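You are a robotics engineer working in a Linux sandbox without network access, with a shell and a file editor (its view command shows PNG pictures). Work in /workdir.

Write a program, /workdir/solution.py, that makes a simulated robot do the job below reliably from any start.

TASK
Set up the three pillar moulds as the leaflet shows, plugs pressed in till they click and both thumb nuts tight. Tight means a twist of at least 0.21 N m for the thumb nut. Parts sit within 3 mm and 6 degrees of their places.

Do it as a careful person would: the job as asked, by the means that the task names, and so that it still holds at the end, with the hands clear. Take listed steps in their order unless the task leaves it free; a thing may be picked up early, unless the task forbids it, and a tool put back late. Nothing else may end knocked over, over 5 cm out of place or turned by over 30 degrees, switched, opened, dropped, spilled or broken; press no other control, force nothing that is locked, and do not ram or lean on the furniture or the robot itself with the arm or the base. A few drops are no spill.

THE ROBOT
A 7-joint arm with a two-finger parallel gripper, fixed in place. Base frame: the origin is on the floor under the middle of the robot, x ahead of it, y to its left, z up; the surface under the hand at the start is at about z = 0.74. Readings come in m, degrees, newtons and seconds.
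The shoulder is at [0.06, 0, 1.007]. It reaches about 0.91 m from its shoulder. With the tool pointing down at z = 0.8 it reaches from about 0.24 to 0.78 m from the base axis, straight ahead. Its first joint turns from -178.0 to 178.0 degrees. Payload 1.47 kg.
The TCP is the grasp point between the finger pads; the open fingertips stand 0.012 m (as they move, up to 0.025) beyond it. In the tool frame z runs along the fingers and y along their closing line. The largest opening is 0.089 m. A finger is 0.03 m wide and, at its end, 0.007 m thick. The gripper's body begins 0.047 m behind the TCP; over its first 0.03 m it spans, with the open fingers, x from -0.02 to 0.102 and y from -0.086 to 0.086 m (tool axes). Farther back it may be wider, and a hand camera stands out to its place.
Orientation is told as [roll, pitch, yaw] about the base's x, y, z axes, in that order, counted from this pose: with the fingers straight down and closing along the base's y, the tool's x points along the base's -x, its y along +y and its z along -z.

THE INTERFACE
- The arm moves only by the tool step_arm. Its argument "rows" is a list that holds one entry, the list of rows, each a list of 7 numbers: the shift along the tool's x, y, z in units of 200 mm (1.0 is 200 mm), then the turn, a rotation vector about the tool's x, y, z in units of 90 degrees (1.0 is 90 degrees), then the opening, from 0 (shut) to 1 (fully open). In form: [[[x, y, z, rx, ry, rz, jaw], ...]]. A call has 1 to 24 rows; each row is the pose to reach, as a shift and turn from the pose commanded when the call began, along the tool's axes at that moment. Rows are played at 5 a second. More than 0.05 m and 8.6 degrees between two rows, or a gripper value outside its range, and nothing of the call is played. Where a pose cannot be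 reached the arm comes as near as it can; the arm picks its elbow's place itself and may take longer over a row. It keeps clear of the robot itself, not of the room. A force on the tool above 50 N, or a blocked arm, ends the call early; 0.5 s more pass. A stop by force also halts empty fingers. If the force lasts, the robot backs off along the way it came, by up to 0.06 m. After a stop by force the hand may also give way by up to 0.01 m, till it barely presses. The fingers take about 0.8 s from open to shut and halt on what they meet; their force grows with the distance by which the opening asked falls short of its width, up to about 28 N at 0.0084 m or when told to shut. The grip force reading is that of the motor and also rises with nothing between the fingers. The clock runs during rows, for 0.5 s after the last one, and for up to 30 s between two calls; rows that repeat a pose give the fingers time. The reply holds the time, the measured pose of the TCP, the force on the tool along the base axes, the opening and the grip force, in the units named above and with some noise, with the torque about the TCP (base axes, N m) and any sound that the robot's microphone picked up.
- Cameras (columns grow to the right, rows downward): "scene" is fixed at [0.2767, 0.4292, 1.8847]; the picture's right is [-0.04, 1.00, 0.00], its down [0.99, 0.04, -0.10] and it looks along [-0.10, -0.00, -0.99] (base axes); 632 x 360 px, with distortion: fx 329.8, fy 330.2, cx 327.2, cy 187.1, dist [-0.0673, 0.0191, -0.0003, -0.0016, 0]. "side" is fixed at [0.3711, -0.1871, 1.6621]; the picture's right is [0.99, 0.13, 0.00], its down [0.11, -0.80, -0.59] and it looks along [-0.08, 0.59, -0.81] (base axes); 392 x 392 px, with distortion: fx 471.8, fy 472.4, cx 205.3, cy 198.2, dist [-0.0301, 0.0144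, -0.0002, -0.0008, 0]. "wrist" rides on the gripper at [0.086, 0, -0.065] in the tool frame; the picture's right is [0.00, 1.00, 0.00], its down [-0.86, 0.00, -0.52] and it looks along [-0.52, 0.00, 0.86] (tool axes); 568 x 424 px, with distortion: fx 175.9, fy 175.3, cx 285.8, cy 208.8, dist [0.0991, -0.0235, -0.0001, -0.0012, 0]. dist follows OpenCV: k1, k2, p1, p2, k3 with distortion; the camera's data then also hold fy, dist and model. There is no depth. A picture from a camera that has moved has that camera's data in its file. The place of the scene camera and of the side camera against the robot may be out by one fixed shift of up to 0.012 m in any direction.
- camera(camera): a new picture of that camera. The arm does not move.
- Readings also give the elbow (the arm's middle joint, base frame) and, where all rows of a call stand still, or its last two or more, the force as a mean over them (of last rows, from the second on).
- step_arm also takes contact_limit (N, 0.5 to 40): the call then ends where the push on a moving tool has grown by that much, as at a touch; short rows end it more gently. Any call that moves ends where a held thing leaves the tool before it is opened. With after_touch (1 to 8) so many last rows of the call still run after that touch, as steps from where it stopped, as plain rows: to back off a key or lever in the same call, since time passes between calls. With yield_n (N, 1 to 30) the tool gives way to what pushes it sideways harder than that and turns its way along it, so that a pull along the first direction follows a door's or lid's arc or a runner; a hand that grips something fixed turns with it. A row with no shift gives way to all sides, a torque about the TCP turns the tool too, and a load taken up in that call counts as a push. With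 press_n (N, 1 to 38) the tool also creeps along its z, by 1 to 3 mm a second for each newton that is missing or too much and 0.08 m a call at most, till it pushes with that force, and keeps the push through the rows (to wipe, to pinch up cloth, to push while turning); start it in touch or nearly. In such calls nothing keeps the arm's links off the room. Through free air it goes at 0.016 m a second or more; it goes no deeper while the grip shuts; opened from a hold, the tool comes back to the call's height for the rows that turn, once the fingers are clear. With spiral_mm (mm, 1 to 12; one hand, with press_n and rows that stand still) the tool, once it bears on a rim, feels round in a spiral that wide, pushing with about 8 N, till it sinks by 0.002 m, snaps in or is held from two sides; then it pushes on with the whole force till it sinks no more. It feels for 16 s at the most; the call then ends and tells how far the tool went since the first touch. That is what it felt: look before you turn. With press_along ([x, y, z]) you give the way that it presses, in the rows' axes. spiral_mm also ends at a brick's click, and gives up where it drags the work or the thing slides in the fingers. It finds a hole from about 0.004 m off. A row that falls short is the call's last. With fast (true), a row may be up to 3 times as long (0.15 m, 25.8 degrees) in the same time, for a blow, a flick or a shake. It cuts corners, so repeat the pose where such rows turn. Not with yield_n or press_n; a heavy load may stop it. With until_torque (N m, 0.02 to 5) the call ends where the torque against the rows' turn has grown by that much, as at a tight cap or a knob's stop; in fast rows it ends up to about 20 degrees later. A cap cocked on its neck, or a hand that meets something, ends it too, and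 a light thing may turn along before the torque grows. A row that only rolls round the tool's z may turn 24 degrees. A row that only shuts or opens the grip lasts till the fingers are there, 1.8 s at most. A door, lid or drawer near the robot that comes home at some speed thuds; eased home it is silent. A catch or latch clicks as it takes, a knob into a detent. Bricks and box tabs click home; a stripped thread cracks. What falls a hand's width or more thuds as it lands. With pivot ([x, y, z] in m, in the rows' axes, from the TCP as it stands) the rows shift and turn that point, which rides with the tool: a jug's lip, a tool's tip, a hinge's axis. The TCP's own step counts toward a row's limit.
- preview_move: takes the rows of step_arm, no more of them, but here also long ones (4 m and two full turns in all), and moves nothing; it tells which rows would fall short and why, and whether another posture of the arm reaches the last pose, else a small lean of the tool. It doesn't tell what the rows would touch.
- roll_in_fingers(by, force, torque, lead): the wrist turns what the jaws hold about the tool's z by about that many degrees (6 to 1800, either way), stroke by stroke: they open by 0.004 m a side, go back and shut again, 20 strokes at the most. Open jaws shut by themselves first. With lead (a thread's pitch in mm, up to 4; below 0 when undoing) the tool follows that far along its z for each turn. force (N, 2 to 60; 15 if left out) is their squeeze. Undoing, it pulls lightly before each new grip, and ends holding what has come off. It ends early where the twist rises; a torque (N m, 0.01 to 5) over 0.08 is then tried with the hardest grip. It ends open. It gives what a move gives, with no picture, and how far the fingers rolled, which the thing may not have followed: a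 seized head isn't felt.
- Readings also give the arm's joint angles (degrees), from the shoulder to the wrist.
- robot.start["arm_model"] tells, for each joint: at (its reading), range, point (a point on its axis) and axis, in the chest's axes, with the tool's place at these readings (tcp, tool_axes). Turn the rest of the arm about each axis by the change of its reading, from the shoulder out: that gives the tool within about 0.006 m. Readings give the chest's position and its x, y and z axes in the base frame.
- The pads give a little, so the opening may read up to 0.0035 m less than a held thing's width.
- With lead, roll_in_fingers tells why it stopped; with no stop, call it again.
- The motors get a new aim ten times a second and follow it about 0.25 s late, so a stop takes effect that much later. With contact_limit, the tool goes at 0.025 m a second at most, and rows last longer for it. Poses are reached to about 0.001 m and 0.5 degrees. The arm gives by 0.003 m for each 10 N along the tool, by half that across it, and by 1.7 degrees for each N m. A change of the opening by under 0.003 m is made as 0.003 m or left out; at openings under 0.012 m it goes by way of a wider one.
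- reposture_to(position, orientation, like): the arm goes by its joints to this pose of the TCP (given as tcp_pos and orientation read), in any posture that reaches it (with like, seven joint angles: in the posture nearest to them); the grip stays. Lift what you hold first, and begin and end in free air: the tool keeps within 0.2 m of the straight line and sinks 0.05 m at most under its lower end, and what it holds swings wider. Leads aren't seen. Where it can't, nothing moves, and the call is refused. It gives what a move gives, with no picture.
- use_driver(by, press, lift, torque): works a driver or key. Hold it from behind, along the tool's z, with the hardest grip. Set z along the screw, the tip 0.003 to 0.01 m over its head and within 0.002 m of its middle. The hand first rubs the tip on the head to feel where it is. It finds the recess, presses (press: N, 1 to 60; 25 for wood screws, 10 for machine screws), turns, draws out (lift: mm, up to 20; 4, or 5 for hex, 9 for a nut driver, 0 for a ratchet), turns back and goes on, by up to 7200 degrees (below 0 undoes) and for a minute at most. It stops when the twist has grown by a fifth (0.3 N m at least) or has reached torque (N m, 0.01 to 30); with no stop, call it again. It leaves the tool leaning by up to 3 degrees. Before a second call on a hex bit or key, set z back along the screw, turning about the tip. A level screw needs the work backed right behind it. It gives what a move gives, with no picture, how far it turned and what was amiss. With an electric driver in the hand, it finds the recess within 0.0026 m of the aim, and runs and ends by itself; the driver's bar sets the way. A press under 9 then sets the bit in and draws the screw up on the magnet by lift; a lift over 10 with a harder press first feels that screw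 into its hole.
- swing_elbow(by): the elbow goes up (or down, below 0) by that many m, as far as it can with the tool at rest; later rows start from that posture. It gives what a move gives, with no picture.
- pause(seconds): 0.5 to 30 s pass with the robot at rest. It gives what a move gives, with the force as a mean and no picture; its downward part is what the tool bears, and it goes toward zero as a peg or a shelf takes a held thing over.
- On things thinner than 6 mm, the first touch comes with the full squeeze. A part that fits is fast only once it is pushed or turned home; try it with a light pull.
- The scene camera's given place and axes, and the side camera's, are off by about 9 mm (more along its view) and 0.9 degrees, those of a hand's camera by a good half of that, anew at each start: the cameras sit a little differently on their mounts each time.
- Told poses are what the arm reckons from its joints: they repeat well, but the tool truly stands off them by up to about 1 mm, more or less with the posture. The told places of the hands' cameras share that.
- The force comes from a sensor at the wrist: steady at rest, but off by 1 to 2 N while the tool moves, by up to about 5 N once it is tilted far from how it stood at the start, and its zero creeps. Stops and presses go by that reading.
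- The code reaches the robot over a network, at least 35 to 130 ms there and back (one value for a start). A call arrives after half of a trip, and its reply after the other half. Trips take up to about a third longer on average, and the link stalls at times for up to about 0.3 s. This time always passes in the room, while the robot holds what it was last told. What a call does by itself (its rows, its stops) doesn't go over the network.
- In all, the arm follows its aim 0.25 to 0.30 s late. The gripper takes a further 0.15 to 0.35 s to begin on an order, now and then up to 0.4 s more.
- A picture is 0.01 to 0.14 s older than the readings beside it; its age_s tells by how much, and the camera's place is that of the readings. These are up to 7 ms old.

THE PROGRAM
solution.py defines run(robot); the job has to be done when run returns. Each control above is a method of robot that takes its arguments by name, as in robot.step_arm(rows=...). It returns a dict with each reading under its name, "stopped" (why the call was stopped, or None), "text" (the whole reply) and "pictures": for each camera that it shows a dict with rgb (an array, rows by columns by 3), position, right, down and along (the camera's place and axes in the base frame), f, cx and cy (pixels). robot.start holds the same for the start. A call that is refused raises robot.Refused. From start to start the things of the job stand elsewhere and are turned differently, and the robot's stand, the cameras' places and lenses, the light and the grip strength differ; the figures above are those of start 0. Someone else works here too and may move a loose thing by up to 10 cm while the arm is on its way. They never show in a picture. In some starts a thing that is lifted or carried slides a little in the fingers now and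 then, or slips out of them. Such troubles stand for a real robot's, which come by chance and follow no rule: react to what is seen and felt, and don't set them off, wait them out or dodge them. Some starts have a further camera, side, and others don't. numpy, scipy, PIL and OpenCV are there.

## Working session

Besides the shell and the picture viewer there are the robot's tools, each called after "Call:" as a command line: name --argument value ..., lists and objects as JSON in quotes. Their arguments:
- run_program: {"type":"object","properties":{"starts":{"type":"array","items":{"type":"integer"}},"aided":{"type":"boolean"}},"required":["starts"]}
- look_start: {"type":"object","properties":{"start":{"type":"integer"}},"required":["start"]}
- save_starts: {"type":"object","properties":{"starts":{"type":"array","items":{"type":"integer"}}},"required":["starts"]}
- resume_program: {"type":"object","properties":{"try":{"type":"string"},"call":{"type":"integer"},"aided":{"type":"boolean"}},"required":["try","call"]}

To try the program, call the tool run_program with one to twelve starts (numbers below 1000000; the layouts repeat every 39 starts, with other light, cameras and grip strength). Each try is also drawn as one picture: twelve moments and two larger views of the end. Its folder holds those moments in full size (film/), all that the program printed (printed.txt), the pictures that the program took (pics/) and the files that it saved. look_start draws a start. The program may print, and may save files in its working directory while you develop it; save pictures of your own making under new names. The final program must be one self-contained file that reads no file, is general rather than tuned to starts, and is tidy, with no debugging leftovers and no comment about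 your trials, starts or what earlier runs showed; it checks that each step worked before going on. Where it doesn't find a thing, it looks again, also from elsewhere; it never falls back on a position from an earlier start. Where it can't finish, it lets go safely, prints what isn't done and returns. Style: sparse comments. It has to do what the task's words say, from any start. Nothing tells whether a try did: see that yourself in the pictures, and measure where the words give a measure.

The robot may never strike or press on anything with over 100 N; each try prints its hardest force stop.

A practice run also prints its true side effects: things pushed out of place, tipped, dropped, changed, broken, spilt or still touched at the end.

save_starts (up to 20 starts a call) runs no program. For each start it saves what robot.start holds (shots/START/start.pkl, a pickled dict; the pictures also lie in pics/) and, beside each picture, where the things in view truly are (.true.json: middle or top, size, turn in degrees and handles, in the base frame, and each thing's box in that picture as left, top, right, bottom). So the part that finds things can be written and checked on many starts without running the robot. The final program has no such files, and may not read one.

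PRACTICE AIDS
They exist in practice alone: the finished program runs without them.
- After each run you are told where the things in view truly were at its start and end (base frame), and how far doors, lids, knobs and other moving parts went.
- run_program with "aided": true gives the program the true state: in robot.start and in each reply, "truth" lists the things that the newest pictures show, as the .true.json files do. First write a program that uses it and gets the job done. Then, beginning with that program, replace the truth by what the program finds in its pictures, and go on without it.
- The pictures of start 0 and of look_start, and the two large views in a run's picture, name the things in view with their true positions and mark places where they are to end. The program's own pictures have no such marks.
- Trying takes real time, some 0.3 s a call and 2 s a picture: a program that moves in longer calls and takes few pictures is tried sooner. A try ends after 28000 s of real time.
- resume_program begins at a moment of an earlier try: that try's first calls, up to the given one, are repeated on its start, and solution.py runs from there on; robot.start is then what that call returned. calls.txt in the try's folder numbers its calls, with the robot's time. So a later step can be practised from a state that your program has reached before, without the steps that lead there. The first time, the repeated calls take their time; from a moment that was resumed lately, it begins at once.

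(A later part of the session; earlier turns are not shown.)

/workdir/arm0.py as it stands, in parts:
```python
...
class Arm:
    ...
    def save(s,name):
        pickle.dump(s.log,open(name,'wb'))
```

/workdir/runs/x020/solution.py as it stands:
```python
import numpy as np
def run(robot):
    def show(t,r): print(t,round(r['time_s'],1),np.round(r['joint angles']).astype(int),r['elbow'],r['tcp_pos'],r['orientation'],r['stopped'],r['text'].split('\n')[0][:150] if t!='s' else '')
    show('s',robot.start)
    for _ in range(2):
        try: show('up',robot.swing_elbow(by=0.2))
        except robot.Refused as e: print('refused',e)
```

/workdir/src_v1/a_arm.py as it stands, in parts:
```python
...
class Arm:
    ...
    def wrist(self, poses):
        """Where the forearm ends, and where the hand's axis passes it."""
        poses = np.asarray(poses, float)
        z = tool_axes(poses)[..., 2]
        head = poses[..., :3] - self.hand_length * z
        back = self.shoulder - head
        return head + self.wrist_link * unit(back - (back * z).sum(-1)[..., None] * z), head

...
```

```bash
cd /workdir && sed -n 1580,1876p solution.py
```

```text
            for part in bench.without(*known).loose():
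                if part.kind in WOBBLES and not untouched:          # these look the same upside down
                    bench.parts.remove(part)
                    self.examine(part, part.at)
            for part in self.missing():
                if not untouched or not elsewhere:
                    self.search(part, views)
            if not self.missing() or not elsewhere:
                return
            views = self.sweep(*elsewhere)

    def sight(self, part):
        """Corrects the part's place by a new picture, unless something stands in front of it."""
        view = self.look()
        if self.bench.hides(part, view.position):
            return
        share, seen = measure(part, [view])
        if part.upright:
            score, spotted = spot(part, [view], self.bench.leaflet, around(part.at, 8))
            other_share, other = measure(spotted, [view])
            if share < max(other_share, 0.5):
                share, seen = best_fit([(share, seen), (other_share + score - 0.5, other)])
        if share < 0.45 or norm(seen.waist - part.waist) > 6:
            raise Trouble(f"the {part} is not where it was")
        part.at, part.yaw = seen.at, seen.yaw

    def grips(self, grasp):
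        return abs(self.arm.width - grasp.width) < min(2.5, grasp.width / 2)

    def in_hand(self):
        return self.held.grasp.holding(self.held.part, self.arm.pose)

    def check_hold(self, directions, guesses):
        """Sees how far the held part sits off its place in the fingers along the first of the directions."""
        part, grasp = self.held.part, self.held.grasp
        if part.kind != "pin" and part.upright:
            views, expected = [self.look(1)], self.in_hand()
            share, seen = best_fit(measure(replace(expected, at=expected.at + guess * directions[0]), views, directions, (3, 2))
                                   for guess in guesses)
            if share > (0.3 if part.kind == "tube" else 0.5):
                grasp.offset = grasp.offset + (seen.waist - expected.waist) @ self.arm.axes * [1, 0, 1]

    def confirm(self, goal):
        """Checks that a part stands where it was put, and notes it."""
        def astray(part):
            return norm(part.at - goal.at) > 6 or part.at[2] - goal.at[2] > 3 and part.kind != "nut"

        bench = self.bench
        bench.parts.append(goal)
        share, seen = measure(goal, [self.look()], [UP, heading(self.arm.pose[3] + 90)], (4, 3, 2))
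        if share < 0.4 or astray(seen):
            views = self.look_round(np.array([*goal.at[:2], goal.top]))
            share, seen = best_fit(measure(replace(goal, at=goal.at + rise * UP), views, np.eye(3), (8, 5, 3, 2))
                                   for rise in range(0, 50, 10))
            if share < 0.4:
                bench.parts.remove(goal)
                raise Trouble(f"the {goal} is not where it was put")
            if astray(seen):
                goal.at, goal.seated = seen.at, False

    # ------------------------------------------------------------ moving things

    def travel(self, goal):
        arm = self.arm
        if not self.bench:
            return arm.move(goal)
        load = (self.in_hand().points - arm.tcp) @ arm.axes if self.held else None
        arm.follow(self.bench.route(arm.pose, goal, arm.opening or arm.width, load))
        arm.lift_elbow()

    def straighten(self):
        arm, pose = self.arm, self.arm.home
        try:
            self.travel(pose)
        except Trouble:
            arm.struggle(np.r_[arm.tcp[:2], pose[2], arm.pose[3:]])
            arm.struggle(np.r_[pose[:3], arm.pose[3:]])
        arm.unwind(pose)

    def reach_down(self, pose, part):
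        if self.arm.touch(pose, 5, 4) > 2:
            raise Trouble(f"something is in the way of the hand at the {part}")

    def pick(self, move):
        arm, bench, part, grasp = self.arm, self.bench, move.part, move.grasp
        part.yaw = move.yaw
        arm.opening = min(grasp.width + PLAY, FULL_OPEN)
        bench.failed.append(grasp.pose(part))
        self.travel(bench.above(grasp.pose(part), part))
        self.sight(part)
        self.reach_down(hovering(grasp.pose(part), part), part)
        self.sight(part)
        pose = grasp.pose(part)
        arm.move(raised(pose, arm.tcp[2] - pose[2] - 12))
        self.reach_down(pose, part)
        arm.grip(0)
        if not self.grips(grasp):
            raise Trouble(f"the grip missed the {part}")
        bench.failed.pop()
        bench.parts.remove(part)
        grasp.offset = grasp.offset + (pose[:3] - arm.tcp) @ arm.axes * [1, 0, 1]
        self.held = move
        self.check_hold([heading(pose[3]), heading(pose[3] + 90)], (0, -3, 3))

    def carry(self, goal, height):
        """Brings the held part this far over goal. Returns the hand's pose with the part at goal."""
        def there():
            pose = self.held.grasp.pose(goal)
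            return raised(pose, max(0, -tip_height(pose, self.held.grasp.width)))

        self.travel(raised(there(), height + 8))
        self.check_hold([-UP, heading(there()[3] + 90)], range(0, 24, 4))
        if self.arm.touch(raised(there(), height), 5, 4) > 2:
            self.arm.move(raised(self.arm.pose, 4))
        return there()

    def let_go(self, goal):
        arm = self.arm
        arm.grip(self.held.grasp.width + PLAY)
        self.held = None
        arm.move(hovering(arm.pose, goal), 20)

    def set_down(self, goal):
        pose = self.carry(goal, 10)
        if self.arm.touch(raised(pose, -6)) > 14:
            raise Trouble(f"there is no room to set the {goal} down")

    def roll_over(self, bar, lap=3.0, sink=2.2):
        """Tips the bar under the hand onto its next face, with one fingertip bearing on its upper edge."""
        arm, aside = self.arm, heading(bar.yaw - 90 * np.sign(bar.roll))
        arm.move(arm.pose + [*((bar.radius - lap - arm.width / 2) * aside), 0, 0])
        if arm.touch(raised(arm.pose, bar.top - 4 - tip_height(arm.pose, arm.width)), 2, 1) > 7:
            raise Trouble("something is in the way of the hand at the bar")
        pose, contact = raised(arm.pose, -sink), np.array([-lap, bar.top, 0])
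        arc = norm(contact) * heading(np.linspace(bearing(contact), 35, 16)) - contact
        arm.follow([pose] + [pose + [*(forth * aside + up * UP), 0, 0] for forth, up, _ in arc])
        arm.move(hovering(arm.pose, bar))

    def fit_plug(self, goal):
        arm = self.arm
        pose = self.carry(goal, 15)
        if arm.touch(raised(pose, -3), 4) > 6.5:
            arm.press(30, spiral_mm=4)
        for force in (25, 38, 38):
            if "snap" not in arm.reply.get("heard", ""):
                arm.press(force, 12)
        if "snap" not in arm.reply.get("heard", ""):
            raise Trouble(f"the {goal} does not click")

    def slide_on(self, goal, depth, force):
        arm = self.arm
        pose = self.carry(goal, depth + 8)
        for _ in range(3):
            if arm.touch(np.r_[arm.tcp[:2], pose[2] - 4, pose[3:]]) < 7:
                return
            arm.press(force, spiral_mm=4)
        raise Trouble(f"the {goal} does not go home")

    def fit_tube(self, goal):
        self.slide_on(goal, PLUG_HEIGHT - PLUG_FLANGE, 12)

    def fit_bar(self, goal):
        self.slide_on(goal, POST_TOP - SEAT_Z["bar"], 10)

    def fit_nut(self, goal):
        arm = self.arm
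        arm.touch(raised(self.carry(goal, 8), -6))
        arm.press(8, spiral_mm=3)
        goal.at[2] -= 2
        if self.screw(goal, 1700, 15):
            raise Trouble("a nut binds on its post")

    def screw(self, nut, angle, force):
        """Turns a nut down by that angle, or till it is tight, and tells which."""
        arm = self.arm
        first, last = self.bench.stroke(nut)
        slips = 0
        while angle > 10:
            if arm.opening:
                arm.move(grasp_of(nut).pose(nut, first))
            turned = arm.roll(min(angle, first - last), force, TIGHT, THREAD_LEAD)
            nut.at[2] = max(nut.at[2] - THREAD_LEAD * turned / 360, BAR_TOP)
            angle -= turned
            stop = arm.reply["stopped"] or ""
            slips += "slip" in stop
            twist = max(map(float, re.findall(r"([\d.]+) N m", stop)), default=0)
            if "torque asked" in stop or slips > 3 and twist > 0.23:
                return True
            if stop and "slip" not in stop or slips > 6:
                raise Trouble(stop)
        return False

    def tighten(self, nut):
        pose = grasp_of(nut).pose(nut, self.bench.stroke(nut)[0])
        self.arm.opening = nut.width + PLAY
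        self.travel(raised(pose, 25))
        self.reach_down(pose, nut)
        if not self.screw(nut, 3000, 40):
            raise Trouble("a nut does not get tight")

    def fit_pin(self, goal):
        """Pecks round till the tip goes into its hole in the bar, or in the block."""
        arm = self.arm
        depth = (BAR_TOP if goal.seated else BLOCK_HEIGHT) - goal.at[2]
        pose = self.carry(goal, depth + 14)
        ahead, aside = heading(pose[3]), heading(pose[3] + 90)
        offsets = [(1.2 * (i + j % 2 / 2), j) for i in range(-13, 14) for j in range(-3, 4)]
        for forth, side in sorted(offsets, key=lambda offset: np.hypot(offset[0], 2.4 * offset[1])):
            aim = pose + [*(forth * ahead + side * aside), 0, 0]
            arm.move(np.r_[aim[:2], arm.tcp[2], aim[3:]])
            if arm.touch(raised(aim, depth - 8), 1.5, 1) > 2:
                arm.move(raised(arm.pose, 3))
                continue
            upright = pose + [*(side * aside), 0, np.degrees(forth / PIN_LENGTH)]
            arm.touch(raised(upright, depth - 10))
            if arm.touch(raised(upright, max(-3, goal.at[2] + depth + 2 - tip_height(upright, arm.width))), 3, 5) < 35:
                return
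            arm.move(raised(aim, depth + 4), 20)
        raise Trouble("a pin does not find its hole")

    def put(self, goal):
        into_place = goal.seated or goal.kind == "pin" and not goal.tipped
        (getattr(self, "fit_" + goal.kind) if into_place else self.set_down)(goal)
        self.let_go(goal)

    def transfer(self, move):
        goal = move.goal
        self.pick(move)
        self.put(goal)
        if goal.roll:
            self.roll_over(goal)
        if goal.seated or goal.upright and not (move.part.tipped and goal.kind in WOBBLES):
            self.confirm(goal)
        elif not self.examine(goal, goal.waist):
            raise Trouble(f"the {goal} is not where it was put")

    def step(self):
        bench = self.bench
        if self.arm.wound:
            self.straighten()
        if self.tight or any(part.kind != "pin" for part in bench.loose()):
            return self.transfer(bench.next_move())
        nuts = [part for part in bench.parts if part.kind == "nut"]
        for nut in (nuts[1], nuts[0], nuts[1]):
            self.tighten(nut)
        self.tight = True

    def back_off(self):
        """Puts back what is still in the fingers and lifts the empty hand."""
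        arm, move = self.arm, self.held
        with contextlib.suppress(Trouble, arm.robot.Refused):
            if move and self.grips(move.grasp):
                arm.move(raised(arm.pose, 25), 10)
                self.put(move.part)
        if self.held and self.grips(move.grasp):
            arm.touch(raised(arm.pose, -max(self.in_hand().points[:, 2].min(), 0)))
        if not arm.opening:
            arm.grip(arm.width + PLAY)
        dropped, self.held = self.held, None
        if dropped:
            self.lost_at = arm.tcp
        with contextlib.suppress(Trouble):
            near = dropped and norm((arm.tcp - move.grasp.pose(move.goal)[:3])[:2]) < 10
            arm.move(raised(arm.pose, max(0, 190 - arm.tcp[2])))
            if near and move.goal.seated and move.part.kind != "plug":
                self.confirm(move.goal)

    def work(self):
        self.arm.frame = self.find_base()
        moves = itertools.count()
        for attempt in range(ATTEMPTS):
            try:
                if self.bench:
                    self.straighten()
                    self.take_stock(self.sweep())
                else:
                    self.take_stock(self.survey(shift=50 * (attempt % 2)))
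                while self.bench.loose() and not self.missing() and next(moves) < MOVES:
                    self.step()
                return self.straighten()
            except (Trouble, self.arm.robot.Refused) as trouble:
                print(f"Setback: {trouble}.")
                self.back_off()

    def undone(self):
        loose = self.bench.loose() if self.bench else []
        return ([f"{part} not found" for part in self.missing()] + [f"{part} not fitted" for part in loose]
                + ["nuts not tight"] * (not self.tight))


def run(robot):
    job = Job(robot)
    try:
        job.work()
    except (Trouble, robot.Refused) as trouble:
        print(f"Stopped: {trouble}.")
    print(f"Not done: {', '.join(job.undone())}." if job.undone() else "Done.")
```

```bash
cd /workdir && python - <<'E'
from PIL import Image, ImageDraw
import glob
ds=sorted(glob.glob('runs/050_start*'))
W,H=426,318
sheet=Image.new('RGB',(W*4,H*3))
for i,d in enumerate(ds):
    p=sorted(glob.glob(d+'/pics/*wrist.png'))[-1]
    im=Image.open(p).convert('RGB')
    w,h=im.size
    im=im.resize((W,H),Image.LANCZOS)
    ImageDraw.Draw(im).text((4,4),d[-3:],fill=(255,0,255))
    sheet.paste(im,(W*(i%4),H*(i//4)))
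sheet.save('final_sheet_050.png')
E
for d in runs/050_start*; do cmp $d/solution.py solution.py; done; grep -n "open(\|pickle\|json\|truth\|imwrite\|\.save" solution.py; python -m pyflakes solution.py 2>/dev/null | head
```

```text
(no output)
```

View /workdir/final_sheet_050.png

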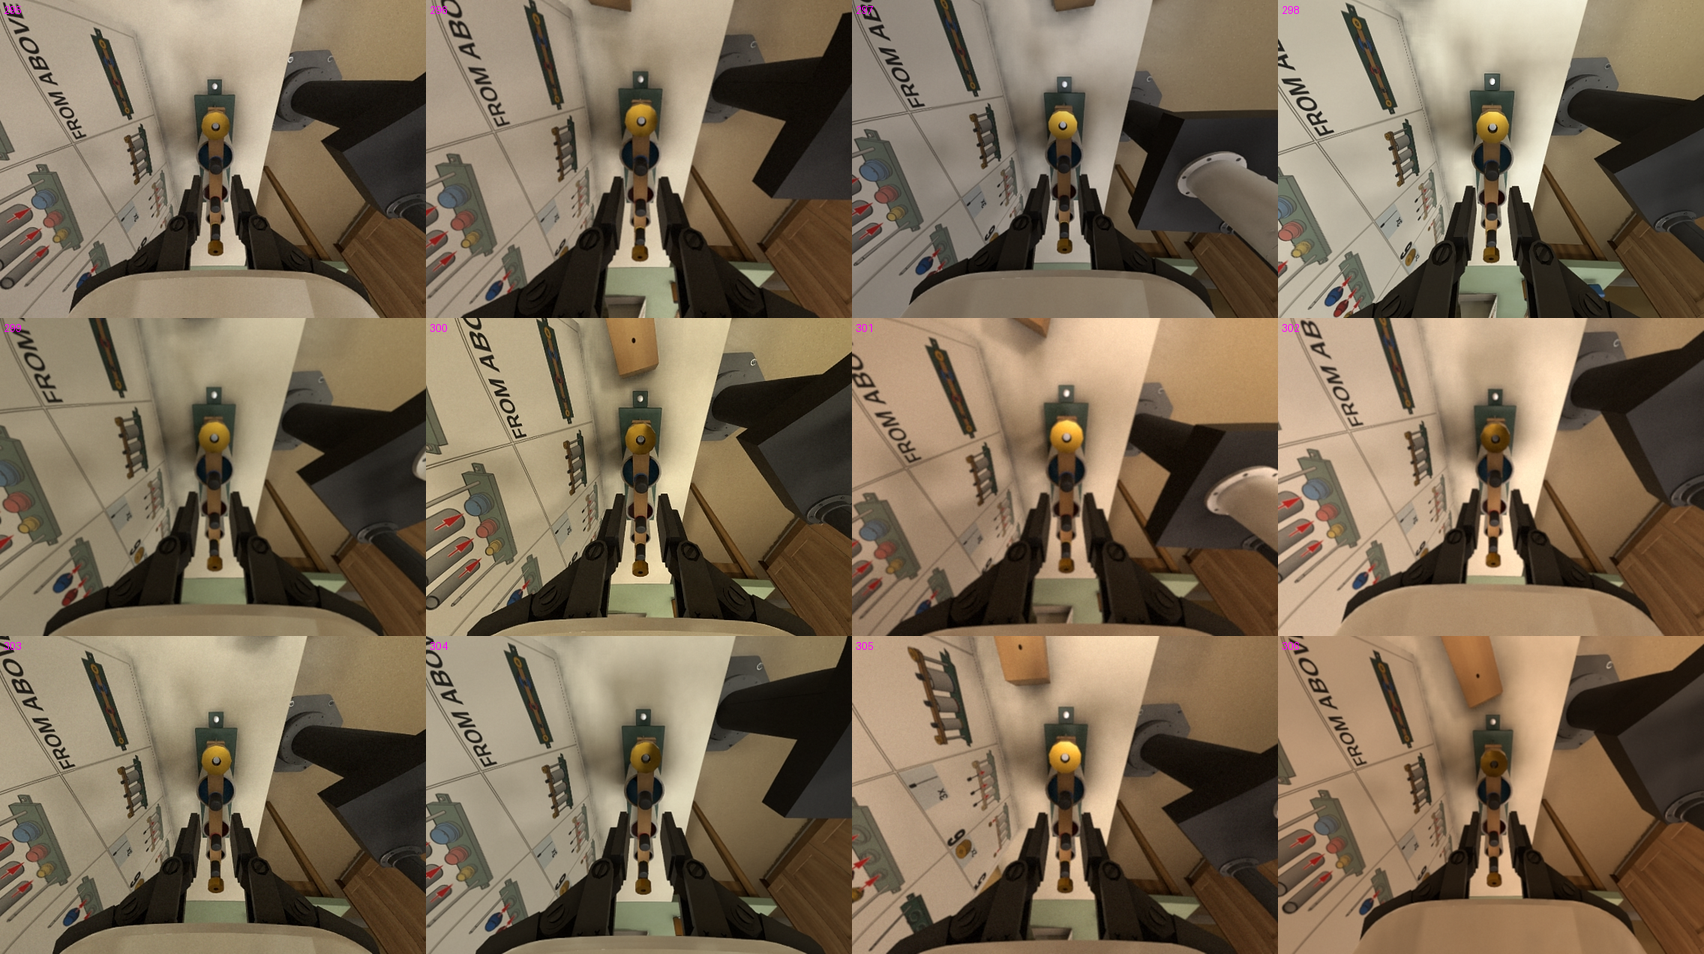

